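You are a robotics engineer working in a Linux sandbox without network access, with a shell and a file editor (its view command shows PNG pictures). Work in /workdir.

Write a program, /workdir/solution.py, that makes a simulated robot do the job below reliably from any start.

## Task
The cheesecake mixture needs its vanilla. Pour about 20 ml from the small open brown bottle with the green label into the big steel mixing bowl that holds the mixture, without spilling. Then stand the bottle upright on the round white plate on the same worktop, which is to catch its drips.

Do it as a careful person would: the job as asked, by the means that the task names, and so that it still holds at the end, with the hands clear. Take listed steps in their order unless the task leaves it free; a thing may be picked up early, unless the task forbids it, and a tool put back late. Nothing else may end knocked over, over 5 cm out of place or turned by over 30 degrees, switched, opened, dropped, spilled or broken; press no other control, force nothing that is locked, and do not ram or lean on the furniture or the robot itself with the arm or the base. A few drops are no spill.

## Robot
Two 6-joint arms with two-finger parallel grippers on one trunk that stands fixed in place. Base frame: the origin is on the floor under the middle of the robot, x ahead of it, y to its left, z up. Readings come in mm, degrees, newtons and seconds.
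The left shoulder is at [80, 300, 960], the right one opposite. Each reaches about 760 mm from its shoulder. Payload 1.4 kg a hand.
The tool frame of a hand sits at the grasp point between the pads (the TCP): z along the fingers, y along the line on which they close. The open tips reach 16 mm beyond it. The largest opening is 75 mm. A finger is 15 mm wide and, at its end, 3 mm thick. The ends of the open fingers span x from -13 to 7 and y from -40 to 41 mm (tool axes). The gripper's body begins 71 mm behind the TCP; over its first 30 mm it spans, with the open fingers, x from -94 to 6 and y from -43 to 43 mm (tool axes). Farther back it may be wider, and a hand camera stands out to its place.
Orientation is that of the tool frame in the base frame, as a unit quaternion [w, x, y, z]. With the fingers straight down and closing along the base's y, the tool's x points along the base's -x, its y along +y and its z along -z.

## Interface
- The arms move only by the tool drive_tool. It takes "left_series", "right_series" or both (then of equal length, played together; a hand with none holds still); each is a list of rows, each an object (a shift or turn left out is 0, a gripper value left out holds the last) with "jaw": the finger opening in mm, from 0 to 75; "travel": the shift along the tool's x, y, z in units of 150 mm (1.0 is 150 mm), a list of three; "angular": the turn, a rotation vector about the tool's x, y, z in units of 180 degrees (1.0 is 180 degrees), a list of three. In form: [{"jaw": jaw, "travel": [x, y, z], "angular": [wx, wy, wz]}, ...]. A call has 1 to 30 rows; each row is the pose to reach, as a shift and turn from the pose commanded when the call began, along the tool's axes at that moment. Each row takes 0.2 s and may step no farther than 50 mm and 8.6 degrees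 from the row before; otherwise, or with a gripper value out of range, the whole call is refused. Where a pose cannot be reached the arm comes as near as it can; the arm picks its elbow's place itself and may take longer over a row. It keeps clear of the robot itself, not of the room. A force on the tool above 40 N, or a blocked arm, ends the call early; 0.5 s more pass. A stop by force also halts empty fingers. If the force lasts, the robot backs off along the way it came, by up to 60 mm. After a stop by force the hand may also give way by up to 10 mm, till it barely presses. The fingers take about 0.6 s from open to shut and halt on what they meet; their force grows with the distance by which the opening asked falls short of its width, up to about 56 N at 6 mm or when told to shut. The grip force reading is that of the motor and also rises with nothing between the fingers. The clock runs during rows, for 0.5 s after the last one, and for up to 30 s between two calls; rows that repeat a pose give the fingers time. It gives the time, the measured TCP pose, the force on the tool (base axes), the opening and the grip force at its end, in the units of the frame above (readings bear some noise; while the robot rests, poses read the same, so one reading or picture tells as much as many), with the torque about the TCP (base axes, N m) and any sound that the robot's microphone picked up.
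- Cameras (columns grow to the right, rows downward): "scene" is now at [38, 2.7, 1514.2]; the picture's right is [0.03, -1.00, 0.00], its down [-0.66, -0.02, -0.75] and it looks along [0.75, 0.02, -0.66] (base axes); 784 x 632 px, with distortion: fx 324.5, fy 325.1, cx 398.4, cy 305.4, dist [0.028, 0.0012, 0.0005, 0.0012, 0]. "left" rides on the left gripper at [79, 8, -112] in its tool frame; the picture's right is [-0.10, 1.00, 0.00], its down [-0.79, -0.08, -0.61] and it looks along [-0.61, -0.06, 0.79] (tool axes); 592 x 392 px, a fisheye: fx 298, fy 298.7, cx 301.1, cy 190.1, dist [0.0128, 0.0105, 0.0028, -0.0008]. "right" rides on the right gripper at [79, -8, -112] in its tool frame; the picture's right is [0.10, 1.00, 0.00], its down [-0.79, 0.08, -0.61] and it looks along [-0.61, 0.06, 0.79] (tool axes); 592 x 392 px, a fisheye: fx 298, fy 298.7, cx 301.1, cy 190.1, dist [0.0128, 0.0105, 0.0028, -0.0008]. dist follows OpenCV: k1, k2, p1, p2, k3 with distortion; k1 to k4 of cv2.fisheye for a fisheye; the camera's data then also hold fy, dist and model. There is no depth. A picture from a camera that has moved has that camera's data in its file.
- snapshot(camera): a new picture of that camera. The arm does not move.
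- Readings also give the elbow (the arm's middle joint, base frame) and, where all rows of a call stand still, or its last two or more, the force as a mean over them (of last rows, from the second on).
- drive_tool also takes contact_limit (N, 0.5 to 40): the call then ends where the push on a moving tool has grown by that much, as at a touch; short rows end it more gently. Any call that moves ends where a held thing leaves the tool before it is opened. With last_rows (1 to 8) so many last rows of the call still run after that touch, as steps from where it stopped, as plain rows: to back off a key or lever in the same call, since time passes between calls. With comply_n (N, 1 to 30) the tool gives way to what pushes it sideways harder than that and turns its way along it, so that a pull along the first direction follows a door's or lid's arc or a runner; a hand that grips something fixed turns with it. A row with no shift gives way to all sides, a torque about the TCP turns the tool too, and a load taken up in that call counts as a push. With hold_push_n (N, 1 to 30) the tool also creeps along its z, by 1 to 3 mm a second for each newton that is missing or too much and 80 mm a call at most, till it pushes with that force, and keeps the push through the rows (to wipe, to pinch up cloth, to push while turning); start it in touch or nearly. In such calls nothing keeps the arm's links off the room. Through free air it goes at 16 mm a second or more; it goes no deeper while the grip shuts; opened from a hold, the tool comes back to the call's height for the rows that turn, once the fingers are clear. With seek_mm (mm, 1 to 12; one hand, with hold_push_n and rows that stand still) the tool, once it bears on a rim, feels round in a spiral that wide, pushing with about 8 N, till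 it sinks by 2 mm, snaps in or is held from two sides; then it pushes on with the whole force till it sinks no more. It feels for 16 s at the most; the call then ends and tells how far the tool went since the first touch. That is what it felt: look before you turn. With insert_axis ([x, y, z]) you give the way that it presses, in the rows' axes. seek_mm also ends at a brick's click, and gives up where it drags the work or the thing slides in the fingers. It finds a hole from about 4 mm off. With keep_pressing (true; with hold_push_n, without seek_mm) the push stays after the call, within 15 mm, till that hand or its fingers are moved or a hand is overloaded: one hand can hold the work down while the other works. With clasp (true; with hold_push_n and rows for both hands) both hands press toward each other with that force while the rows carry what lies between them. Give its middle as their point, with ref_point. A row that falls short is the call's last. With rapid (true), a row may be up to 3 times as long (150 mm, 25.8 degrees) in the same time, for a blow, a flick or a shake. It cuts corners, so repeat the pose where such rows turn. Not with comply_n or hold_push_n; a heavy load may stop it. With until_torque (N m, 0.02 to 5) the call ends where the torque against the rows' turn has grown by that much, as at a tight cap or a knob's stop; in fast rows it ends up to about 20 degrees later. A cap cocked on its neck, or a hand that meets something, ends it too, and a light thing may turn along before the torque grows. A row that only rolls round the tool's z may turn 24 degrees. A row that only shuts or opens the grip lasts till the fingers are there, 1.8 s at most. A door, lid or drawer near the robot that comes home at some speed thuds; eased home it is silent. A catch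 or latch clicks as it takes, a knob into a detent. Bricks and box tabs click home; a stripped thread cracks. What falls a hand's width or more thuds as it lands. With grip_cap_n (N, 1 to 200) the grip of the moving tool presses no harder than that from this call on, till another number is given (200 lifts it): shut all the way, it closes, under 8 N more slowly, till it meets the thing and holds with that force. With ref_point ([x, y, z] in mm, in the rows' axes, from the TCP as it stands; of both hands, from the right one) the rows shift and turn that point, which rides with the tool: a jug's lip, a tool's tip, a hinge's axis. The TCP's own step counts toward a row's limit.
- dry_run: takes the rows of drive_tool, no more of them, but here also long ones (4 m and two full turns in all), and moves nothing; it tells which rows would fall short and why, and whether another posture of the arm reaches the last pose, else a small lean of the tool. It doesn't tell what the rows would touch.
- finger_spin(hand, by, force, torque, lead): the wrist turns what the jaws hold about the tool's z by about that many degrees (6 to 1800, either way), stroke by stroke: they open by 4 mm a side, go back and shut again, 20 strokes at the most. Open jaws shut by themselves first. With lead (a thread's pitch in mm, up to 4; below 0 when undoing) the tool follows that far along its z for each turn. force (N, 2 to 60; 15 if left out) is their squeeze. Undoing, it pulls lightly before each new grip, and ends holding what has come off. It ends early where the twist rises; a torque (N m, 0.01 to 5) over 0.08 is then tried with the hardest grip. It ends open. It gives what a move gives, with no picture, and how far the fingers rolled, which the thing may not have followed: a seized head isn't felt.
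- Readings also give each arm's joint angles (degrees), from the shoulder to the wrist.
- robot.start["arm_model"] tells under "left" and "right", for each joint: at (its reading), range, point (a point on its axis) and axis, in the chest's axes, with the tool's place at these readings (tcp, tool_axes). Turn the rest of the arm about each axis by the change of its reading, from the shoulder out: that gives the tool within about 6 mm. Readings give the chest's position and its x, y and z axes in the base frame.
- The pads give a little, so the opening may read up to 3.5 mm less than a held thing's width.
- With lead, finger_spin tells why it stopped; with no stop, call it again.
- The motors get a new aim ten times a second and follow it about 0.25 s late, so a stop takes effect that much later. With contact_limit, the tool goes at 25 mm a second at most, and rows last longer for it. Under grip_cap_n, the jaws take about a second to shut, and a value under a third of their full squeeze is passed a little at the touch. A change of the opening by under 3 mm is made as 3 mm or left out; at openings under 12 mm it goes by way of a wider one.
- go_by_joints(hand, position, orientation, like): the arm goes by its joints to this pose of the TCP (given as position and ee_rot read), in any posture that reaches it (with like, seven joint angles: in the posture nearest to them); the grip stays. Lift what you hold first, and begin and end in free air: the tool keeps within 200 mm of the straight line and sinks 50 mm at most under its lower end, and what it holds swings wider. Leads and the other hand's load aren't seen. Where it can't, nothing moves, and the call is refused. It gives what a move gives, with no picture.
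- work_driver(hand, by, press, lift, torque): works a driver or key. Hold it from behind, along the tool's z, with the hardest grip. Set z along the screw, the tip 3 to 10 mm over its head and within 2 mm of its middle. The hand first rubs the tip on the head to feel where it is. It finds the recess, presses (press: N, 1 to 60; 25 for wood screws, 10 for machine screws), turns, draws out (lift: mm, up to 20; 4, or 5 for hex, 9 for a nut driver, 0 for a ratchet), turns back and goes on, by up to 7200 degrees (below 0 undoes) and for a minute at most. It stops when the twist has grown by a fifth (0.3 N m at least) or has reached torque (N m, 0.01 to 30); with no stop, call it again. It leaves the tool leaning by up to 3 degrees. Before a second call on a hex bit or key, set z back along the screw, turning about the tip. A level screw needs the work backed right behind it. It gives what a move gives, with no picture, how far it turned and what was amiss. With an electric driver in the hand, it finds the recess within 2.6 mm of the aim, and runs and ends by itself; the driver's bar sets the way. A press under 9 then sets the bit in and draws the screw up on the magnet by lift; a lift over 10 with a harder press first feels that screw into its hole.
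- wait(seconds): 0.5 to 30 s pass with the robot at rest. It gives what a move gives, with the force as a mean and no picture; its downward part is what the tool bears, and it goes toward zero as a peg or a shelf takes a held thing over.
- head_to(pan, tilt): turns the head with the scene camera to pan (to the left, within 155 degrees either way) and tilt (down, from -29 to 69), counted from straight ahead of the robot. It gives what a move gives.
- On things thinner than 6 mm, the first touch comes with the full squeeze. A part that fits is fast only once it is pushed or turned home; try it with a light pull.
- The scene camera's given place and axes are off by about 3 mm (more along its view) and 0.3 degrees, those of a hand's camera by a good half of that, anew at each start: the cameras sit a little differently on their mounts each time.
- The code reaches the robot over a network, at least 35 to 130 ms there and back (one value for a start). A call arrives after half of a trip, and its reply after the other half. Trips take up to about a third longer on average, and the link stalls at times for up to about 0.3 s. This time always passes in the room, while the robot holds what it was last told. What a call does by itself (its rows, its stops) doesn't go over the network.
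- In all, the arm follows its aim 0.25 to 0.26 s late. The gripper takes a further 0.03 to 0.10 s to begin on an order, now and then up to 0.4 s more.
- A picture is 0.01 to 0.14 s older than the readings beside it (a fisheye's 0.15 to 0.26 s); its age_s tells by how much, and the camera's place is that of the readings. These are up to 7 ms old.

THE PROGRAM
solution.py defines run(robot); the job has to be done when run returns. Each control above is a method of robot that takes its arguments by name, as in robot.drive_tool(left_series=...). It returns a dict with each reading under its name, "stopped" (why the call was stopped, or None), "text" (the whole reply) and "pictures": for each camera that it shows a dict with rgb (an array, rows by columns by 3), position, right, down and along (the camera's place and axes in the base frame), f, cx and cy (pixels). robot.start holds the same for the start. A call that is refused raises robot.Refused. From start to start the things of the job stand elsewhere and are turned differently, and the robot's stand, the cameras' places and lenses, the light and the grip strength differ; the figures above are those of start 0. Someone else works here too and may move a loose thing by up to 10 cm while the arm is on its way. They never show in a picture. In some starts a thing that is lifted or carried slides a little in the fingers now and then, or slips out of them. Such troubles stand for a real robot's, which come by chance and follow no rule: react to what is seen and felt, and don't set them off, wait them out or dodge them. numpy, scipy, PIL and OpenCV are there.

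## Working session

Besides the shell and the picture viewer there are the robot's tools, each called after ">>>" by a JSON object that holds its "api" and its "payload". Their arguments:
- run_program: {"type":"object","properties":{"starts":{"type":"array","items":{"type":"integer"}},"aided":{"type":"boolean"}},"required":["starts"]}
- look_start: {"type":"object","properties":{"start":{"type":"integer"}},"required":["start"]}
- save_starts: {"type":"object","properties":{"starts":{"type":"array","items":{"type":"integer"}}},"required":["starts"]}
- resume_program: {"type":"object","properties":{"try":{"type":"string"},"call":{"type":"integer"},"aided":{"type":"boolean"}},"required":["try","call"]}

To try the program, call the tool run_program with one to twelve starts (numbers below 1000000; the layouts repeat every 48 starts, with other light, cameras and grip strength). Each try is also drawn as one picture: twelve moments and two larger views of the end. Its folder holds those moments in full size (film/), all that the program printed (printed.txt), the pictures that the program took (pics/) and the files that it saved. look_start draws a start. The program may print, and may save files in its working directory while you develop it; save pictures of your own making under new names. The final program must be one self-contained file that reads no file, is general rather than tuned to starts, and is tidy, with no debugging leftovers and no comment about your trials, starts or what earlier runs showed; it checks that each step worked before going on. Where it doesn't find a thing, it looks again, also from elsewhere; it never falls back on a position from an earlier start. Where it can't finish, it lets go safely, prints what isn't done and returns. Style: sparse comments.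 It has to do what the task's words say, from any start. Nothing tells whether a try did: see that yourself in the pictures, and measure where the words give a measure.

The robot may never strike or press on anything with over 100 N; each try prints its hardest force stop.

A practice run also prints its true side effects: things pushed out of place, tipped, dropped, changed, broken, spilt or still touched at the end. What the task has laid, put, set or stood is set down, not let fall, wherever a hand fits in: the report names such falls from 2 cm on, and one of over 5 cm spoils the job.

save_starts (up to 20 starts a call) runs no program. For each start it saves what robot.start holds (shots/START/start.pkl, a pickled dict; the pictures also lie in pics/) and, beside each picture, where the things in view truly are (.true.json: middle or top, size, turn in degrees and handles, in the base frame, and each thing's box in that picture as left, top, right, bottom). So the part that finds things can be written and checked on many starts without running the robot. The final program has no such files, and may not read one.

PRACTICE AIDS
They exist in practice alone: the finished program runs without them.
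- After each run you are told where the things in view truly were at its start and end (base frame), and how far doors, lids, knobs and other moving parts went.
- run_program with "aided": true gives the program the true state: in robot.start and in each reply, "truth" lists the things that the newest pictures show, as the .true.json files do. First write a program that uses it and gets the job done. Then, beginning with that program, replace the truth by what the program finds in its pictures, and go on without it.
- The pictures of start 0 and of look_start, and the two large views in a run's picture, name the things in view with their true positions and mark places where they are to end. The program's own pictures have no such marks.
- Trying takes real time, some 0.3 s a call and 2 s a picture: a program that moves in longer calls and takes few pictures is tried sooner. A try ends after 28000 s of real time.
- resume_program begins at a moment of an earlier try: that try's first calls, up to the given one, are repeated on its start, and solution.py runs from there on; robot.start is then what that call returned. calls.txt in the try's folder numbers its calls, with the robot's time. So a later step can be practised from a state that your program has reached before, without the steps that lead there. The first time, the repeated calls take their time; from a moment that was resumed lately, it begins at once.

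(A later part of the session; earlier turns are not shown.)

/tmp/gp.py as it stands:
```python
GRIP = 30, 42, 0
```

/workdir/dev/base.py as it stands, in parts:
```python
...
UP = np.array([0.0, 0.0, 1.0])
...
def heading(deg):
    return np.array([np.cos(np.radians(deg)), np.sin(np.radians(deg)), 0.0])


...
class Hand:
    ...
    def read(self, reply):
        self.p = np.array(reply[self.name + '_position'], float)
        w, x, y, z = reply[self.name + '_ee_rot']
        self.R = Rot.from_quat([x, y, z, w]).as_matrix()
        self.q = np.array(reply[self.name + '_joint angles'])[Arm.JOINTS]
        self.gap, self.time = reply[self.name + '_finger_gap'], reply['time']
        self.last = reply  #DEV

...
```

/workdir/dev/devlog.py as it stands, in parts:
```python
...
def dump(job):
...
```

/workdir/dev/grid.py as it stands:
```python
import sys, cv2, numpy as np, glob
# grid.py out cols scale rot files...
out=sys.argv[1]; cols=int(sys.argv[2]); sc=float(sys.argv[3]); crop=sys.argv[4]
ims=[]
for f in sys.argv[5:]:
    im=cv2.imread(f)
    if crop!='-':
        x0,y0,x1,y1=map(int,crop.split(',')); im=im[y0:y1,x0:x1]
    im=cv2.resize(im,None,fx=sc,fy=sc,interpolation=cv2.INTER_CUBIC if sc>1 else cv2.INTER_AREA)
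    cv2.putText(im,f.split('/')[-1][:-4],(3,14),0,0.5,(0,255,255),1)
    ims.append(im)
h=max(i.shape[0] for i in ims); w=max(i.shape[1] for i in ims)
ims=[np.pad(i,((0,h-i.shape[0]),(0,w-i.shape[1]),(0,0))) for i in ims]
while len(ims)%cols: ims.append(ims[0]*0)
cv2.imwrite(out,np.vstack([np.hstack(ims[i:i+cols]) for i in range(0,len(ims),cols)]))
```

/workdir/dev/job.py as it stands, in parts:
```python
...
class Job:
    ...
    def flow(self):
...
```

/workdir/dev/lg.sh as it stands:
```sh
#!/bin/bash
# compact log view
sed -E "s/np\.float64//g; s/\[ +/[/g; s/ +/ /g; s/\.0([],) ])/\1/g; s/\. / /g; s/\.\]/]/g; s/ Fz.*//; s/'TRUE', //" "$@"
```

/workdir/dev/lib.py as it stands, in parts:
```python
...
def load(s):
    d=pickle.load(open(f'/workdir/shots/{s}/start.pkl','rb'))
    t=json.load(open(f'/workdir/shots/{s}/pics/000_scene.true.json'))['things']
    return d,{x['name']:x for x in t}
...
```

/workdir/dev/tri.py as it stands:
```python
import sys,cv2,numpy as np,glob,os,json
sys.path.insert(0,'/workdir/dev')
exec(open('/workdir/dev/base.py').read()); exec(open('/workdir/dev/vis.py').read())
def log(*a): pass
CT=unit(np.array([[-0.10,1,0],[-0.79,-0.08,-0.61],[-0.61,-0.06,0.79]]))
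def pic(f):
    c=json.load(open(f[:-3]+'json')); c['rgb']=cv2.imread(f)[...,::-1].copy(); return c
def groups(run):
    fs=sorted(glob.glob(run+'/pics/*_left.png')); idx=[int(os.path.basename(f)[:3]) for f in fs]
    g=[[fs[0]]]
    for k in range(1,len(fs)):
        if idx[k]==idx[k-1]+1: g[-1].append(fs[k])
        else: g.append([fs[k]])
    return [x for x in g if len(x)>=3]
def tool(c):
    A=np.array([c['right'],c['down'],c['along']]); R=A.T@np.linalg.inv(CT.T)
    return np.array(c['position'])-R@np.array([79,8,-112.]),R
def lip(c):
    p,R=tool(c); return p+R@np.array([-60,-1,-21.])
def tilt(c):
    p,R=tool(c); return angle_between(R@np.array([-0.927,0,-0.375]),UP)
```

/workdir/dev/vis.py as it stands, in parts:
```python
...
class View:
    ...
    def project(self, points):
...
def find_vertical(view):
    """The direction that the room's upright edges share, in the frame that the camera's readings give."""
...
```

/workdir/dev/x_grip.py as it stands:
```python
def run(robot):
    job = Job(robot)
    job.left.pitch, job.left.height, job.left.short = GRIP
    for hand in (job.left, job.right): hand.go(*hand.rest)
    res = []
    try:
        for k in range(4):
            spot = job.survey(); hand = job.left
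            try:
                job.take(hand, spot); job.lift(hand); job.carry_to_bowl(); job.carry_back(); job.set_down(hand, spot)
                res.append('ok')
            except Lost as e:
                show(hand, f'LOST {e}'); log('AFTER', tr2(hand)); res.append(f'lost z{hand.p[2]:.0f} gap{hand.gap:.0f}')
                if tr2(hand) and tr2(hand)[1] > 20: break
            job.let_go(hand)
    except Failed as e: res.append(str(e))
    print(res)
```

>>> {"api": "run_program", "payload": {"starts": [8,56,2,0], "aided": true}}

```text
start 8: the program ran to its end; ended at 24 s after 24 calls; force stops 0; side effects: vanilla bottle tipped; spilled 22 ml or g; vanilla bottle was dropped, not set down; something was spilt; picture: runs/014_start8/film.png
truly, at the start (base frame, mm): vanilla extract bottle middle [540.0, -59.0, 962.0], turned -81.0 degrees; steel mixing bowl middle [649.0, 231.0, 973.0], turned -45.0 degrees; side plate middle [638.0, -232.0, 910.0], turned 125.0 degrees; mixer speed switch middle [368.0, 355.0, 1014.0], slid to -0.0 (shut 0.0, open 21.0); hand mixer middle [428.0, 326.0, 1002.0], turned -26.0 degrees; beater middle [528.0, 258.0, 1057.0], turned 64.0 degrees; beater middle [543.0, 291.0, 1057.0], turned 64.0 degrees; front left ring key middle [643.0, 127.0, 903.0], slid to -0.0 (shut 0.0, open 2.0); back left ring key middle [661.0, 108.0, 903.0], slid to -0.0 (shut 0.0, open 2.0); right pan cupboard door middle [391.0, 286.0, 509.0], turned to 0.0 degrees (shut 0.0, open 92.0); top baking drawer middle [764.0, -205.0, 756.0], slid to 0.0 (shut 0.0, open 380.0); bamboo chopping board middle [607.0, 507.0, 911.0], turned -47.0 degrees; front right ring key middle [680.0, 90.0, 903.0], slid to -0.0 (shut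 0.0, open 2.0); dessert glass middle [378.0, 653.0, 941.0], turned -45.0 degrees; black bottle cap middle [785.0, -148.0, 908.0], turned -45.0 degrees; strawberry middle [582.0, 554.0, 941.0], turned -25.0 degrees
truly, at the end (base frame, mm): vanilla extract bottle middle [548.0, -30.0, 925.0], turned -95.0 degrees; steel mixing bowl middle [649.0, 231.0, 973.0], turned -45.0 degrees; side plate middle [638.0, -232.0, 910.0], turned 125.0 degrees; back right ring key middle [698.0, 71.0, 903.0], slid to -0.0 (shut 0.0, open 2.0); hob minus key middle [724.0, 45.0, 903.0], slid to -0.0 (shut 0.0, open 2.0); front right ring key middle [680.0, 90.0, 903.0], slid to -0.0 (shut 0.0, open 2.0); hob plus key middle [744.0, 25.0, 903.0], slid to -0.0 (shut 0.0, open 2.0); back left ring key middle [661.0, 108.0, 903.0], slid to -0.0 (shut 0.0, open 2.0); hob power key middle [770.0, -1.0, 903.0], slid to -0.0 (shut 0.0, open 2.0); front left ring key middle [643.0, 127.0, 903.0], slid to -0.0 (shut 0.0, open 2.0); beater middle [528.0, 258.0, 1057.0], turned 64.0 degrees; black bottle cap middle [785.0, -148.0, 908.0], turned -45.0 degrees; beater middle [543.0, 291.0, 1057.0], turned 64.0 degrees; mixer cord middle [846.0, 116.0, 909.0]; hand mixer middle [428.0, 326.0, 1002.0], turned -26.0 degrees; measuring cup middle [991.0, -136.0, 928.0], turned -80.0 degrees
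truly, parts that move: mixer speed switch slides from 0 (shut) to 21 (open) mm: -0 at the start, -0 to -0 on the way, -0 at the end; front left ring key slides from 0 (shut) to 2 (open) mm: -0 at the start, -0 to -0 on the way, -0 at the end; back left ring key slides from 0 (shut) to 2 (open) mm: -0 at the start, -0 to -0 on the way, -0 at the end; right pan cupboard door turns from 0 (shut) to 92 (open) degrees: 0 at the start, 0 to 0 on the way, 0 at the end; top baking drawer slides from 0 (shut) to 380 (open) mm: 0 at the start, 0 to 0 on the way, 0 at the end; front right ring key slides from 0 (shut) to 2 (open) mm: -0 at the start, -0 to -0 on the way, -0 at the end; back right ring key slides from 0 (shut) to 2 (open) mm: -0 at the start, -0 to -0 on the way, -0 at the end; hob minus key slides from 0 (shut) to 2 (open) mm: -0 at the start, -0 to -0 on the way, -0 at the end
['lost z1129 gap0']

start 56: the program ran to its end; ended at 175 s after 176 calls; force stops 0; side effects: none; picture: runs/014_start56/film.png
truly, at the start (base frame, mm): vanilla extract bottle middle [540.0, -59.0, 962.0], turned -81.0 degrees; steel mixing bowl middle [649.0, 231.0, 973.0], turned -45.0 degrees; side plate middle [638.0, -232.0, 910.0], turned 125.0 degrees; mixer speed switch middle [368.0, 355.0, 1014.0], slid to -0.0 (shut 0.0, open 21.0); hand mixer middle [428.0, 326.0, 1002.0], turned -26.0 degrees; beater middle [528.0, 258.0, 1057.0], turned 64.0 degrees; beater middle [543.0, 291.0, 1057.0], turned 64.0 degrees; front left ring key middle [643.0, 127.0, 903.0], slid to -0.0 (shut 0.0, open 2.0); back left ring key middle [661.0, 108.0, 903.0], slid to -0.0 (shut 0.0, open 2.0); right pan cupboard door middle [391.0, 286.0, 509.0], turned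 to 0.0 degrees (shut 0.0, open 92.0); top baking drawer middle [764.0, -205.0, 756.0], slid to 0.0 (shut 0.0, open 380.0); bamboo chopping board middle [607.0, 507.0, 911.0], turned -47.0 degrees; front right ring key middle [680.0, 90.0, 903.0], slid to -0.0 (shut 0.0, open 2.0); dessert glass middle [378.0, 653.0, 941.0], turned -45.0 degrees; black bottle cap middle [785.0, -148.0, 908.0], turned -45.0 degrees; strawberry middle [582.0, 554.0, 941.0], turned -25.0 degrees
truly, at the end (base frame, mm): vanilla extract bottle middle [549.0, -78.0, 962.0], turned -81.0 degrees; steel mixing bowl middle [649.0, 231.0, 973.0], turned -45.0 degrees; side plate middle [638.0, -232.0, 910.0], turned 125.0 degrees; hand mixer middle [428.0, 326.0, 1002.0], turned -26.0 degrees; beater middle [528.0, 258.0, 1057.0], turned 64.0 degrees; beater middle [543.0, 291.0, 1057.0], turned 64.0 degrees; front left ring key middle [643.0, 127.0, 903.0], slid to -0.0 (shut 0.0, open 2.0); bamboo chopping board middle [607.0, 507.0, 911.0], turned -47.0 degrees; dessert glass middle [378.0, 653.0, 941.0], turned -45.0 degrees; back left ring key middle [661.0, 108.0, 903.0], slid to -0.0 (shut 0.0, open 2.0); strawberry middle [582.0, 554.0, 941.0], turned -25.0 degrees; front right ring key middle [680.0, 90.0, 903.0], slid to -0.0 (shut 0.0, open 2.0); back right ring key middle [698.0, 71.0, 903.0], slid to -0.0 (shut 0.0, open 2.0)
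truly, parts that move: mixer speed switch slides from 0 (shut) to 21 (open) mm: -0 at the start, -0 to -0 on the way, -0 at the end; front left ring key slides from 0 (shut) to 2 (open) mm: -0 at the start, -0 to -0 on the way, -0 at the end; back left ring key slides from 0 (shut) to 2 (open) mm: -0 at the start, -0 to -0 on the way, -0 at the end; right pan cupboard door turns from 0 (shut) to 92 (open) degrees: 0 at the start, 0 to 0 on the way, 0 at the end; top baking drawer slides from 0 (shut) to 380 (open) mm: 0 at the start, 0 to 0 on the way, 0 at the end; front right ring key slides from 0 (shut) to 2 (open) mm: -0 at the start, -0 to -0 on the way, -0 at the end; back right ring key slides from 0 (shut) to 2 (open) mm: -0 at the start, -0 to -0 on the way, -0 at the end; hob minus key slides from 0 (shut) to 2 (open) mm: -0 at the start, -0 to -0 on the way, -0 at the end
['lost z1002 gap21', 'ok', 'ok', 'lost z1015 gap21']

start 2: the program ran to its end; ended at 163 s after 158 calls; force stops 0; side effects: none; picture: runs/014_start2/film.png
truly, at the start (base frame, mm): vanilla extract bottle middle [581.0, 60.0, 962.0], turned -159.0 degrees; steel mixing bowl middle [685.0, 266.0, 973.0], turned -45.0 degrees; side plate middle [706.0, -228.0, 910.0], turned -146.0 degrees; hand mixer middle [463.0, 361.0, 1002.0], turned -26.0 degrees; beater middle [563.0, 294.0, 1057.0], turned 64.0 degrees; beater middle [579.0, 326.0, 1057.0], turned 64.0 degrees; front left ring key middle [678.0, 162.0, 903.0], slid to -0.0 (shut 0.0, open 2.0); back left ring key middle [697.0, 144.0, 903.0], slid to -0.0 (shut 0.0, open 2.0); front right ring key middle [715.0, 125.0, 903.0], slid to -0.0 (shut 0.0, open 2.0); right pan cupboard door middle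 [427.0, 321.0, 509.0], turned to 0.0 degrees (shut 0.0, open 92.0); bamboo chopping board middle [642.0, 542.0, 911.0], turned -47.0 degrees; strawberry middle [617.0, 589.0, 941.0], turned -25.0 degrees; top baking drawer middle [799.0, -170.0, 756.0], slid to 0.0 (shut 0.0, open 380.0)
truly, at the end (base frame, mm): vanilla extract bottle middle [604.0, 22.0, 962.0], turned -165.0 degrees; steel mixing bowl middle [685.0, 266.0, 973.0], turned -45.0 degrees; side plate middle [706.0, -228.0, 910.0], turned -146.0 degrees; mixer speed switch middle [403.0, 390.0, 1014.0], slid to -0.0 (shut 0.0, open 21.0); beater eject button middle [409.0, 387.0, 1062.0], slid to -0.0 (shut 0.0, open 5.0); hand mixer middle [463.0, 361.0, 1002.0], turned -26.0 degrees; beater middle [563.0, 294.0, 1057.0], turned 64.0 degrees; beater middle [579.0, 326.0, 1057.0], turned 64.0 degrees; front left ring key middle [678.0, 162.0, 903.0], slid to -0.0 (shut 0.0, open 2.0); back left ring key middle [697.0, 144.0, 903.0], slid to -0.0 (shut 0.0, open 2.0); front right ring key middle [715.0, 125.0, 903.0], slid to -0.0 (shut 0.0, open 2.0)
truly, parts that move: front left ring key slides from 0 (shut) to 2 (open) mm: -0 at the start, -0 to -0 on the way, -0 at the end; back left ring key slides from 0 (shut) to 2 (open) mm: -0 at the start, -0 to -0 on the way, -0 at the end; front right ring key slides from 0 (shut) to 2 (open) mm: -0 at the start, -0 to -0 on the way, -0 at the end; right pan cupboard door turns from 0 (shut) to 92 (open) degrees: 0 at the start, 0 to 0 on the way, 0 at the end; top baking drawer slides from 0 (shut) to 380 (open) mm: 0 at the start, 0 to 0 on the way, 0 at the end; back right ring key slides from 0 (shut) to 2 (open) mm: -0 at the start, -0 to -0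 on the way, -0 at the end; hob minus key slides from 0 (shut) to 2 (open) mm: -0 at the start, -0 to -0 on the way, -0 at the end; hob plus key slides from 0 (shut) to 2 (open) mm: -0 at the start, -0 to -0 on the way, -0 at the end
['ok', 'ok', 'ok', 'lost z1061 gap0']

start 0: the program ran to its end; ended at 176 s after 173 calls; force stops 0; side effects: none; picture: runs/014_start0/film.png
truly, at the start (base frame, mm): vanilla extract bottle middle [580.0, 79.0, 962.0], turned -72.0 degrees; steel mixing bowl middle [720.0, 302.0, 973.0], turned -45.0 degrees; side plate middle [716.0, -163.0, 910.0], turned -70.0 degrees; mixer speed switch middle [438.0, 425.0, 1014.0], slid to -0.0 (shut 0.0, open 21.0); hand mixer middle [498.0, 397.0, 1002.0], turned -26.0 degrees; beater eject button middle [444.0, 423.0, 1062.0], slid to -0.0 (shut 0.0, open 5.0); beater middle [599.0, 329.0, 1057.0], turned 64.0 degrees; beater middle [614.0, 361.0, 1057.0], turned 64.0 degrees; right pan cupboard door middle [462.0, 357.0, 509.0], turned to 0.0 degrees (shut 0.0, open 92.0); front left ring key middle [713.0, 197.0, 903.0], slid to -0.0 (shut 0.0, open 2.0); back left ring key middle [732.0, 179.0, 903.0], slid to -0.0 (shut 0.0, open 2.0)
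truly, at the end (base frame, mm): vanilla extract bottle middle [583.0, 72.0, 962.0], turned -72.0 degrees; steel mixing bowl middle [720.0, 302.0, 973.0], turned -45.0 degrees; side plate middle [716.0, -163.0, 910.0], turned -70.0 degrees; mixer speed switch middle [438.0, 425.0, 1014.0], slid to -0.0 (shut 0.0, open 21.0); beater eject button middle [444.0, 423.0, 1062.0], slid to -0.0 (shut 0.0, open 5.0); hand mixer middle [498.0, 397.0, 1002.0], turned -26.0 degrees; beater middle [599.0, 329.0, 1057.0], turned 64.0 degrees; beater middle [614.0, 361.0, 1057.0], turned 64.0 degrees; front left ring key middle [713.0, 197.0, 903.0], slid to -0.0 (shut 0.0, open 2.0); back left ring key middle [732.0, 179.0, 903.0], slid to -0.0 (shut 0.0, open 2.0)
truly, parts that move: mixer speed switch slides from 0 (shut) to 21 (open) mm: -0 at the start, -0 to -0 on the way, -0 at the end; beater eject button slides from 0 (shut) to 5 (open) mm: -0 at the start, -0 to -0 on the way, -0 at the end; right pan cupboard door turns from 0 (shut) to 92 (open) degrees: 0 at the start, 0 to 0 on the way, 0 at the end; front left ring key slides from 0 (shut) to 2 (open) mm: -0 at the start, -0 to -0 on the way, -0 at the end; back left ring key slides from 0 (shut) to 2 (open) mm: -0 at the start, -0 to -0 on the way, -0 at the end; front right ring key slides from 0 (shut) to 2 (open) mm: -0 at the start, -0 to -0 on the way, -0 at the end; back right ring key slides from 0 (shut) to 2 (open) mm: -0 at the start, -0 to -0 on the way, -0 at the end; top baking drawer slides from 0 (shut) to 380 (open) mm: 0 at the start, 0 to 0 on the way, 0 at the end
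['ok', 'ok', 'ok', 'ok']
```

```bash
cd /workdir && for s in 8 56 2 0; do echo == $s; dev/lg.sh runs/014_start$s/log.txt | grep -E "^hold|LOST|ODD|AFTER|^shut" | sed -E 's/ read .*\(\(/ /; s/ lip \[[^]]*\]//; s/hold [0-9.]+ //; s/ err.*gap/ gap/; s/\(left hand.*//' | cut -c1-70 | awk '/^shut/{printf "\n"} /^h /{printf "%s/%s ", $2,$4; next} /^shut/{printf "%s ", $5; next} {printf "%s; ", $0}'; echo; done; grep -h "held thing" runs/0*/log.txt | cut -c1-60 | sort | uniq -c; grep -l "held thing" runs/0*/log.txt runs/0*/printed.txt | tr '\n' ' '
```

```text
== 8

17.1 39.8/30.1 39/33.5 ODD ['heard: thud', 'stopped in row 9 ; LOST the bottle slipped from the fingers | t 23.7 p [638 -3 1129] gap ; AFTER ([548, -30, 925], 90, 892); 
== 56

17.8 45.1/31.1 45.1/31.1 45.1/31.1 45.1/31.1 45.1/31.1 ODD ['stopped in row 1 ; LOST the bottle slipped from the fingers | t 39.6 p [546 -72 1002] gap; AFTER ([539, -68, 962], 0, 900); 
66.3 41/31.6 40.7/32 40.2/31.8 41.6/31.9 43.4/32.2 
117.8 44.8/30.5 44.7/31 45.1/31.5 48.2/34.5 47/35.4 
162.2 40.4/32.4 40.4/32.4 ODD ['stopped in row 1 ; LOST the bottle slipped from the fingers | t 167.3 p [548 -78 1015] ga; AFTER ([549, -78, 962], 0, 900); 
== 2

16.9 41.6/32.1 40.2/33 40.6/33.2 41.4/32.5 44.6/34.3 
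63.2 41.1/32.1 39.5/34 46.1/36.7 49.9/41 53.3/41.9 
105.1 41.8/30.6 41.6/31.4 44/34.8 45.3/35.2 44.9/34.9 
150.3 45.2/31.7 45.2/31.7 ODD ['stopped in row 4 ; LOST the bottle slipped from the fingers | t 156.5 p [648 45 1061] gap; AFTER ([604, 22, 962], 0, 900); 
== 0

17.5 43/29.1 43.1/30.1 46.8/32.1 48.4/34.1 46.6/35.6 
58.9 39.2/32 39.3/31.3 39.9/31.4 40.1/31.4 40.4/32.9 
102.4 42/31.6 42.4/30.8 45.4/35.2 45.1/35.9 44.1/35.1 
144 41.1/31.2 40.4/32.3 43.7/35.1 44.3/35.3 46.7/39.1 
      1 ODD ['heard: thud', 'stopped in row 9 (left hand): the held 
      3 ODD ['stopped in row 1 (left hand): the held thing left the 
      1 ODD ['stopped in row 10 (left hand): the held thing left the
      2 ODD ['stopped in row 4 (left hand): the held thing left the 
      5 ODD ['stopped in row 5 (left hand): the held thing left the 
      1 ODD ['stopped in row 5 (right hand): the held thing left the
      1 ODD ['stopped in row 6 (left hand): the held thing left the 
      1 ODD ['stopped in row 8 (left hand): the held thing left the 
      1 lift t 11.4 p [ 541.6  -61.3 1027.3] err [0. 0. 0.] [0. 0. 0
runs/007_start8/log.txt runs/009_start0/log.txt runs/009_start8/log.txt runs/011_start43/log.txt runs/012_start2/log.txt runs/013_start2/log.txt runs/013_start56/log.txt runs/013_start8/log.txt runs/014_start2/log.txt runs/014_start56/log.txt runs/014_start8/log.txt runs/006_start0/printed.txt 
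```

```bash
cd /workdir
cd dev && cat > dd4.py <<'E'
from tri import *
import pickle
def feats(P):
    L=lip(P[0]); toward=heading(110)
    frames = np.array([p['rgb'] for p in P], np.float32)
    typical = np.median(frames, 0)
    lit = ((typical > 40) & (typical < 210)).all(-1)
    gains = frames[:, lit].sum(1) / typical[lit].sum(0)
    frames = np.minimum(frames / gains[:, None, None], 250 / gains.max(0))
    poly=View(P[0]).project(L + np.array([[-50, -18], [-200, -28], [-200, 45], [-50, 30]]) @ [UP, toward])
    return frames[:,90:,380:].astype(np.float16),poly-[380,90]
D={}
for run in sys.argv[1:]:
    D[run]=[(tilt(pic(g[0])),)+feats([pic(f) for f in g[-5:]]) for g in groups(run)]
pickle.dump(D,open('/tmp/flow.pkl','wb'))
E
python3 dd4.py ../runs/013_start{1,2,3,9,12,20,43} && cat > dd5.py <<'E'
import pickle,numpy as np,cv2,sys
D=pickle.load(open('/tmp/flow.pkl','rb'))
rows=[]
for run,ks in (('../runs/013_start3',[11,13,14,16,19,21,25]),('../runs/013_start1',[8,9,10,11,12,13,15]),('../runs/013_start9',[10,11,12,13,14,15,17])):
    out=[]
    for k in ks:
        t,F,poly=D[run][k]; F=F.astype(np.float32).mean(-1)
        S=np.array([cv2.GaussianBlur(f,(0,0),0.7) for f in F]); d=S-np.median(S,0)
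        d=np.array([x-cv2.GaussianBlur(x,(0,0),5) for x in d])
        im=np.dstack([np.clip(d.max(0)*7,0,255)]*2+[np.clip(-d.min(0)*7,0,255)]).astype(np.uint8)
        cv2.polylines(im,[poly.astype(np.int32)],1,(0,160,0)); cv2.putText(im,f'{t:.1f}',(2,52),0,0.45,(0,255,0))
        out.append(im[40:250])
    rows.append(np.hstack(out))
cv2.imwrite('/tmp/g.png',np.vstack(rows))
E
python3 dd5.py
```

```text
(no output)
```

View /tmp/g.png

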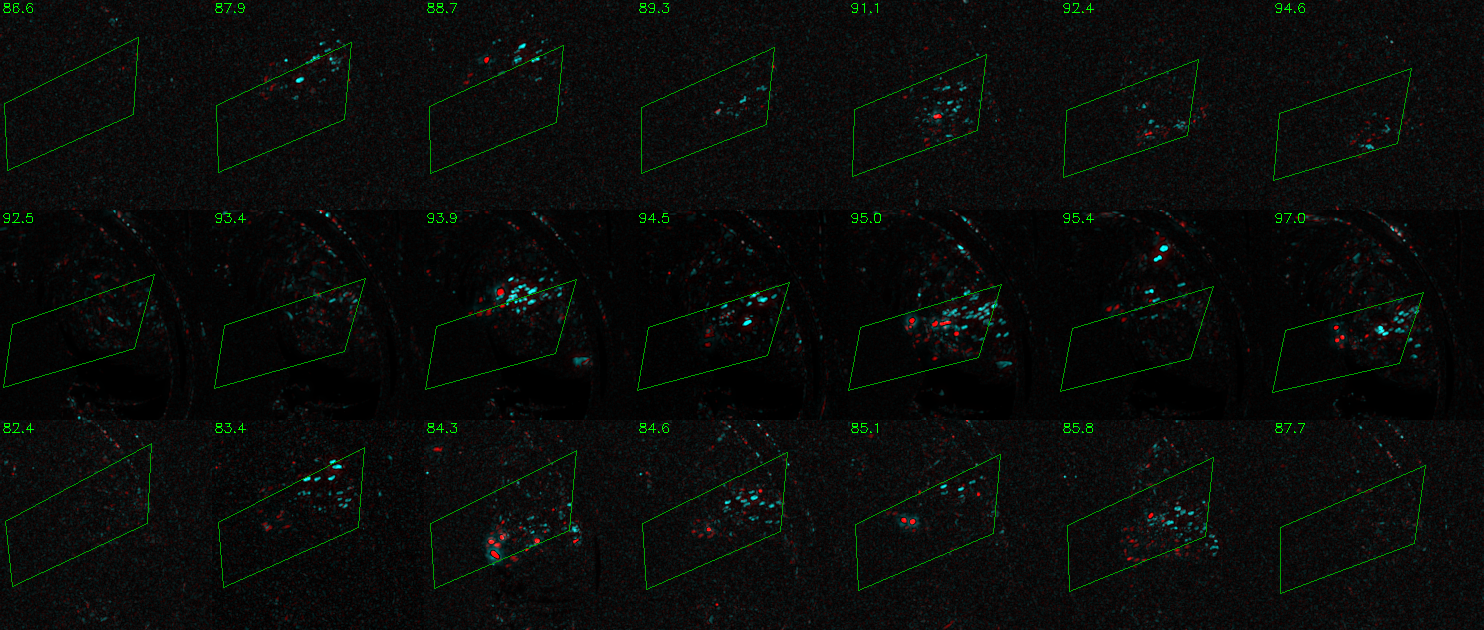

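```bash
cd /workdir/dev && python3 - <<'E'
s=open('dd4.py').read()
s=s.replace("def feats(P):\n    L=lip(P[0]); toward=heading(110)","def feats(P,up):\n    L=lip(P[0]); toward=heading(110)")
s=s.replace("np.array([[-50, -18], [-200, -28], [-200, 45], [-50, 30]]) @ [UP, toward]","np.array([[-70, -32], [-200, -45], [-200, 50], [-70, 32]]) @ [up, toward]")
s=s.replace("    D[run]=[(tilt(pic(g[0])),)+feats([pic(f) for f in g[-5:]]) for g in groups(run)]","    G=groups(run); up=find_vertical(View(pic(G[0][0])))[0]\n    D[run]=[(tilt(pic(g[0])),)+feats([pic(f) for f in g[-5:]],up) for g in G[:32]]")
open('dd4.py','w').write(s)
E
python3 dd4.py ../runs/013_start{1,2,3,9,12,20,43} ../runs/011_start{2,3,9,12,20,43} ../runs/010_start2; cat > dd6.py <<'E'
import pickle,numpy as np,cv2,sys
D=pickle.load(open('/tmp/flow.pkl','rb'))
def score(F,poly,sa,sc,tex,lo,hi):
    F=F.astype(np.float32).mean(-1); n=len(F)
    d=(poly[1]+poly[2]-poly[0]-poly[3]); d/=np.linalg.norm(d)
    y,x=np.mgrid[-7:8,-7:8]; u=x*d[0]+y*d[1]; v=y*d[0]-x*d[1]
    k=np.exp(-.5*(u/sa)**2-.5*(v/sc)**2); k2=np.exp(-.5*(u/sa)**2-.5*(v/3.)**2)
    K=(k/k.sum()-k2/k2.sum()).astype(np.float32)
    S=np.array([cv2.filter2D(f,-1,K) for f in F]); m=np.median(S,0)
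    t=cv2.dilate(m,None)-cv2.erode(m,None)
    band=cv2.fillConvexPoly(np.zeros(m.shape,np.uint8),poly.astype(np.int32),1)>0
    pk=[]
    for e in np.abs(S-m)-tex*t:
        pk+=list(e[band&(e==cv2.dilate(e,np.ones((5,5),np.uint8)))])
    pk=np.sort(pk)[::-1]
    return pk[int(lo*n):int(hi*n)].mean()
for par in eval(sys.argv[1]):
    print(par)
    for run,G in D.items():
        v=np.array([score(F,poly,*par) for t,F,poly in G]); b=np.median(v[:6])
        print(run[8:].ljust(12),f'{b:4.1f}',' '.join(f'{x/b:.1f}' for x in v))
E
python3 dd6.py "[(2.2,0.9,0.15,0.4,2.5)]"
```

```text
(2.2, 0.9, 0.15, 0.4, 2.5)
013_start1    3.1 1.4 1.1 0.8 2.0 0.8 0.9 1.3 1.5 1.0 1.6 5.1 4.2 5.1 2.8 2.8 4.6 0.8
013_start2    3.2 1.5 0.9 1.5 0.8 1.1 0.9 1.3 2.0 1.4 1.8 1.7 3.8 1.1 3.4 3.3
013_start3    2.2 0.9 1.0 1.0 0.9 1.3 1.1 4.8 1.1 1.0 0.9 1.0 1.0 0.9 3.9 3.8 2.9 2.4 4.0 3.4 3.6 3.0 2.7 3.5 3.9 2.7 2.5 3.5 4.5 0.9 2.9 1.0 2.4
013_start9    3.0 1.2 0.9 1.1 1.5 0.8 0.9 0.9 1.1 1.4 0.9 1.0 4.5 5.6 3.6 3.8 3.5 4.9 1.1
013_start12   2.6 1.0 0.6 1.2 1.0 1.2 0.8 0.9 0.9 0.5 0.6 0.7 0.7 0.6 0.7 0.8 2.7 4.9 4.3
013_start20   1.9 1.0 1.3 1.0 0.9 1.0 1.0 0.6 1.1 1.0 0.9 0.7 0.5 0.7 3.3 1.1 5.5 5.4
013_start43   2.4 1.0 1.5 1.0 0.8 1.1 0.8 1.4 1.2 1.1 4.4 4.7 1.0
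011_start2    3.6 1.3 0.6 1.2 0.6 1.0 1.0 1.0 0.9 1.1 0.9 0.9 0.9 0.5 0.7 0.8 1.3 1.1 0.9 1.4 0.8 3.7 5.3 4.4 9.2 3.8 2.5
011_start3    2.1 1.0 1.1 1.0 1.0 1.0 1.0 1.0 0.9 0.9 1.1 1.0 1.0 1.1 1.0 0.9 0.9 1.9 4.3 4.5 4.9 3.6 3.2 5.5 4.1 3.6 0.9
011_start9    3.1 0.8 1.0 1.0 1.2 1.3 1.0 0.8 0.9 1.9 1.3 1.1 0.8 5.3 7.3 5.3 6.1 1.6
011_start12   1.0 2.6 0.7 9.5 1.0 1.0 0.8 1.3 0.9 1.4 2.6 2.8 1.8 1.4 1.3 1.2 2.6 0.9 1.7 1.4 1.1 1.7 2.1 12.1 14.5 30.1 16.1 12.3 17.4 1.0
011_start20   1.3 0.9 0.9 0.9 6.8 7.6 1.1 1.0 0.8 0.8 1.1 1.0 0.7 1.1 0.8 1.2 0.9 1.2 0.7 1.4 3.9 8.0 10.5 9.1 11.1 10.6 8.9 0.7
011_start43   2.4 0.6 1.0 1.2 1.0 0.9 1.0 0.8 0.7 0.7 1.1 1.1 1.0 1.0 0.6 7.1 6.2 6.2 10.3 4.5 5.3 4.8
010_start2    3.1 1.4 1.0 1.0 1.8 1.0 0.8 1.1 1.5 0.8 0.8 0.9 1.2 0.7 0.9 0.8 0.9 0.9 4.8 5.2 6.3 9.3 5.4 1.4
```

```bash
cd /workdir/dev && python3 - <<'E'
s=open('dd6.py').read()
s=s.replace("    for e in np.abs(S-m)-tex*t:\n","    gr=np.stack(np.gradient(m),-1)\n    for c in S-m:\n        c=c-gr@np.linalg.lstsq(gr[band],c[band],rcond=None)[0]\n        e=np.abs(c)-tex*t\n")
s=s.replace("b=np.median(v[:6])","b=max(2.3,np.median(v[:6]))").replace("' '.join(f'{x/b:.1f}' for x in v))","' '.join(f'{x/b:.1f}' for x in v if x/b>1.45), '|', ''.join('#' if x/b>2.2 else '.' for x in v))")
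open('dd6.py','w').write(s)
E
python3 dd6.py "[(2.2,0.9,0.15,0.4,2.5),(2.2,0.9,0.15,0.8,3)]"
```

```text
(2.2, 0.9, 0.15, 0.4, 2.5)
013_start1    3.1 2.0 1.5 1.6 5.1 4.3 5.2 2.8 2.8 4.6 | ..........######.
013_start2    3.2 1.6 1.5 2.0 1.8 1.6 3.8 3.5 3.3 | ...........#.##
013_start3    2.3 4.6 3.7 3.6 2.8 2.3 3.9 3.3 3.4 2.9 2.6 3.4 3.8 2.6 2.4 3.4 4.3 2.8 2.3 | ......#......###############.#.#
013_start9    3.0 1.5 4.5 5.6 3.6 3.8 3.5 4.9 | ...........######.
013_start12   2.6 2.7 5.0 4.3 | ...............###
013_start20   2.3 2.7 4.5 4.4 | .............#.##
013_start43   2.4 1.5 4.4 4.7 | .........##.
011_start2    3.6 1.5 3.8 5.4 4.4 9.4 3.8 2.5 | ....................######
011_start3    2.3 1.7 3.9 4.2 4.5 3.4 3.0 5.1 3.8 3.3 | .................########.
011_start9    3.1 2.1 5.3 7.3 5.3 6.1 1.6 | ............####.
011_start12   2.3 4.2 5.3 6.3 12.9 7.2 5.4 7.6 | ..#...................######.
011_start20   2.3 3.9 4.8 2.2 4.6 6.0 5.3 6.5 6.1 5.2 | ...##..............#######.
011_start43   2.4 7.1 6.1 5.4 10.3 4.5 5.3 4.8 | ..............#######
010_start2    3.0 1.8 1.5 4.9 5.2 6.4 9.4 5.5 | .................#####.
(2.2, 0.9, 0.15, 0.8, 3)
013_start1    2.7 2.0 1.5 5.1 3.9 4.5 2.5 2.9 4.1 | ..........######.
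013_start2    2.7 1.5 1.5 2.0 1.5 1.8 1.5 3.7 3.5 3.2 | ...........#.##
013_start3    2.3 4.3 3.3 2.6 2.4 1.7 3.4 2.8 2.9 2.1 2.2 2.4 3.1 1.7 1.9 2.7 3.9 2.1 1.7 | ......#......###.###..##..##....
013_start9    2.7 4.3 4.5 3.5 3.1 3.4 4.7 | ...........######.
013_start12   2.3 2.4 4.9 4.2 | ...............###
013_start20   2.3 2.3 4.0 4.0 | .............#.##
013_start43   2.3 4.2 4.2 | .........##.
011_start2    3.0 3.8 5.5 4.0 7.7 3.7 2.3 | ....................######
011_start3    2.3 3.0 3.8 4.1 2.8 2.7 4.2 3.4 2.7 | .................########.
011_start9    2.8 2.0 5.3 7.3 5.6 5.6 1.5 | ............####.
011_start12   2.3 3.8 4.6 4.6 10.6 5.5 4.7 4.8 | ..#...................######.
011_start20   2.3 3.4 4.2 4.2 5.1 4.2 5.2 5.1 4.3 | ...##...............######.
011_start43   2.3 6.2 5.7 4.7 7.9 4.4 5.1 4.5 | ..............#######
010_start2    2.6 1.7 1.5 3.9 4.5 5.6 7.7 5.0 | .................#####.
```

```bash
cd /workdir/dev && cat > /tmp/w.py <<'E'
import sys; sys.path.insert(0,'/workdir/dev')
from tri import *
out=[]
for run,k in (('013_start3',6),('011_start12',2),('011_start20',3),('011_start20',4)):
    G=groups('/workdir/runs/'+run); P=[pic(f) for f in G[k]]
    print(run,[ (p['position'],p['age_s']) for p in P])
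    F=np.array([cv2.GaussianBlur(p['rgb'].astype(np.float32).mean(-1),(0,0),.8) for p in P[-5:]]); d=np.abs(F-np.median(F,0)); print(d.mean((1,2)).round(2))
    out.append(np.clip(d.max(0)*5,0,255).astype(np.uint8)[60:,200:])
cv2.imwrite('/tmp/g.png',np.hstack(out))
E
python3 /tmp/w.py
```

```text
013_start3 [([522.6, 45.3, 1195.1], 0.16), ([522.6, 45.3, 1195.1], 0.187), ([522.6, 45.6, 1195.3], 0.18), ([522.5, 46.0, 1195.4], 0.164), ([522.3, 46.1, 1195.5], 0.18), ([522.2, 46.0, 1195.6], 0.173), ([522.2, 46.0, 1195.6], 0.167), ([522.2, 46.0, 1195.5], 0.17), ([522.2, 46.0, 1195.5], 0.163)]
[3.09 7.8  5.99 1.14 3.01]
011_start12 [([593.8, 100.2, 1157.4], 0.188), ([593.9, 100.4, 1157.1], 0.191), ([594.0, 100.5, 1157.1], 0.198)]
[8.68 0.05 3.63]
011_start20 [([532.5, 91.1, 1206.7], 0.235), ([532.5, 91.0, 1206.6], 0.252), ([532.6, 91.0, 1206.6], 0.245)]
[0.07 3.82 8.52]
011_start20 [([533.1, 91.3, 1208.7], 0.236), ([533.1, 91.2, 1208.7], 0.253), ([533.1, 91.2, 1208.7], 0.236)]
[2.36 0.34 2.26]
```

View /tmp/g.png

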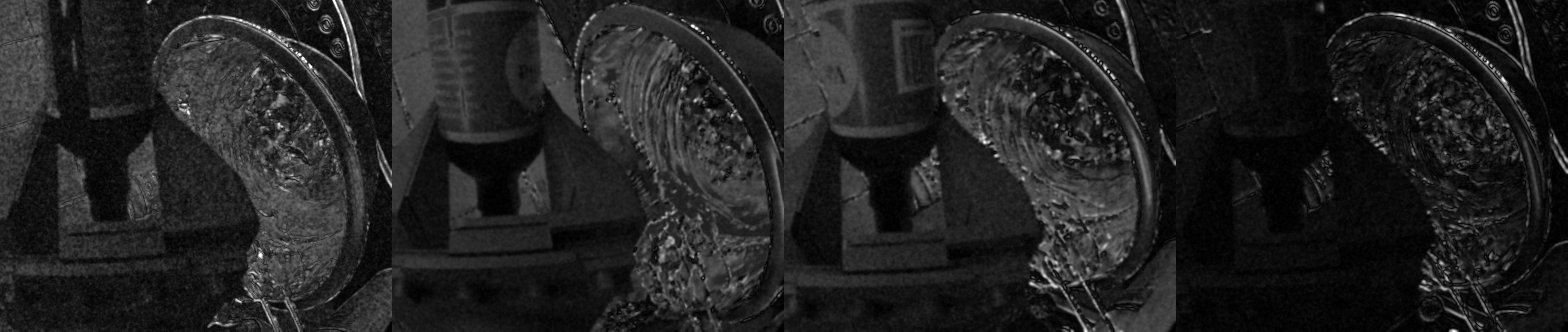

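```bash
cd /workdir/dev && cat > dd7.py <<'E'
import pickle,numpy as np,cv2,sys
D=pickle.load(open('/tmp/flow.pkl','rb'))
def score(F,poly):
    F=F.astype(np.float32).mean(-1); n=len(F); sa,sc=2.2,0.9
    d=(poly[1]+poly[2]-poly[0]-poly[3]); d/=np.linalg.norm(d)
    y,x=np.mgrid[-7:8,-7:8]; u=x*d[0]+y*d[1]; v=y*d[0]-x*d[1]
    k=np.exp(-.5*(u/sa)**2-.5*(v/sc)**2); k2=np.exp(-.5*(u/sa)**2-.5*(v/3.)**2)
    K=(k/k.sum()-k2/k2.sum()).astype(np.float32)
    S=np.array([cv2.filter2D(f,-1,K) for f in F]); m=np.median(S,0)
    t=cv2.dilate(m,None)-cv2.erode(m,None)
    band=cv2.fillConvexPoly(np.zeros(m.shape,np.uint8),poly.astype(np.int32),1)
    far=cv2.dilate(band,np.ones((61,61),np.uint8))==0
    E=np.abs(S-m)-0.15*t; pk=np.array([e==cv2.dilate(e,np.ones((5,5),np.uint8)) for e in E])
    a=np.sort(E[pk&(band>0)])[::-1]; b=np.sort(E[pk&far])[::-1]
    return a[2*n//5:5*n//2].mean(), b[3*n:6*n].mean()
for run,G in D.items():
    v=np.array([score(F,poly) for t,F,poly in G]); r=v[:,0]/(1.2+v[:,1])
    print(run[8:].ljust(12),f'dry max {max([0]+[x for x,a in zip(r,v[:,0]) if a<2.2*max(2.3,np.median(v[:6,0]))]):.1f} |',' '.join(f'{x:.1f}' for x,a in zip(r,v[:,0]) if a>2.2*max(2.3,np.median(v[:6,0]))),'| ctl',np.median(v[:,1]).round(1))
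E
python3 dd7.py
```

```text
013_start1   dry max 1.7 | 4.6 4.9 4.7 3.4 2.8 4.2 | ctl 1.8
013_start2   dry max 2.1 | 3.9 4.0 3.8 | ctl 1.8
013_start3   dry max 0.9 | 1.2 2.7 2.6 2.1 1.6 2.8 2.4 2.4 2.0 1.7 2.4 2.6 1.9 1.7 2.4 3.0 2.0 1.7 | ctl 2.0
013_start9   dry max 1.3 | 4.0 4.4 3.0 3.2 2.9 4.2 | ctl 2.3
013_start12  dry max 1.3 | 3.2 5.6 4.8 | ctl 1.1
013_start20  dry max 1.1 | 2.8 4.7 5.0 | ctl 1.0
013_start43  dry max 1.0 | 3.8 3.4 | ctl 1.9
011_start2   dry max 2.3 | 5.6 6.3 5.6 11.9 5.6 3.7 | ctl 1.4
011_start3   dry max 1.3 | 2.7 3.0 3.4 2.4 2.2 3.6 2.6 2.3 | ctl 2.0
011_start9   dry max 1.4 | 4.6 6.7 4.6 5.4 | ctl 2.2
011_start12  dry max 1.5 | 1.9 5.6 8.0 13.0 8.4 6.0 9.4 | ctl 0.7
011_start20  dry max 0.9 | 1.4 1.3 2.5 5.7 7.1 6.2 6.8 7.2 5.6 | ctl 0.8
011_start43  dry max 1.2 | 5.7 5.6 4.3 6.6 3.3 4.0 3.7 | ctl 1.6
010_start2   dry max 1.8 | 5.9 4.6 7.3 11.9 6.1 | ctl 1.3
```

```bash
cd /workdir && ls runs/010_start2/pics | grep png | tail -12 | tr '\n' ' '; P=runs/010_start2/pics; L=$(ls $P/*_scene.png | tail -2 | head -1); R=$(ls $P/*_right.png | tail -2); python3 dev/grid.py /tmp/a.png 1 2.0 380,180,680,376 $L; python3 dev/grid.py /tmp/g.png 3 1.0 - /tmp/a.png $R
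```

```text
138_left.png 139_scene.png 155_scene.png 157_right.png 160_right.png 162_right.png 164_right.png 167_right.png 170_right.png 173_right.png 174_scene.png 191_scene.png 
```

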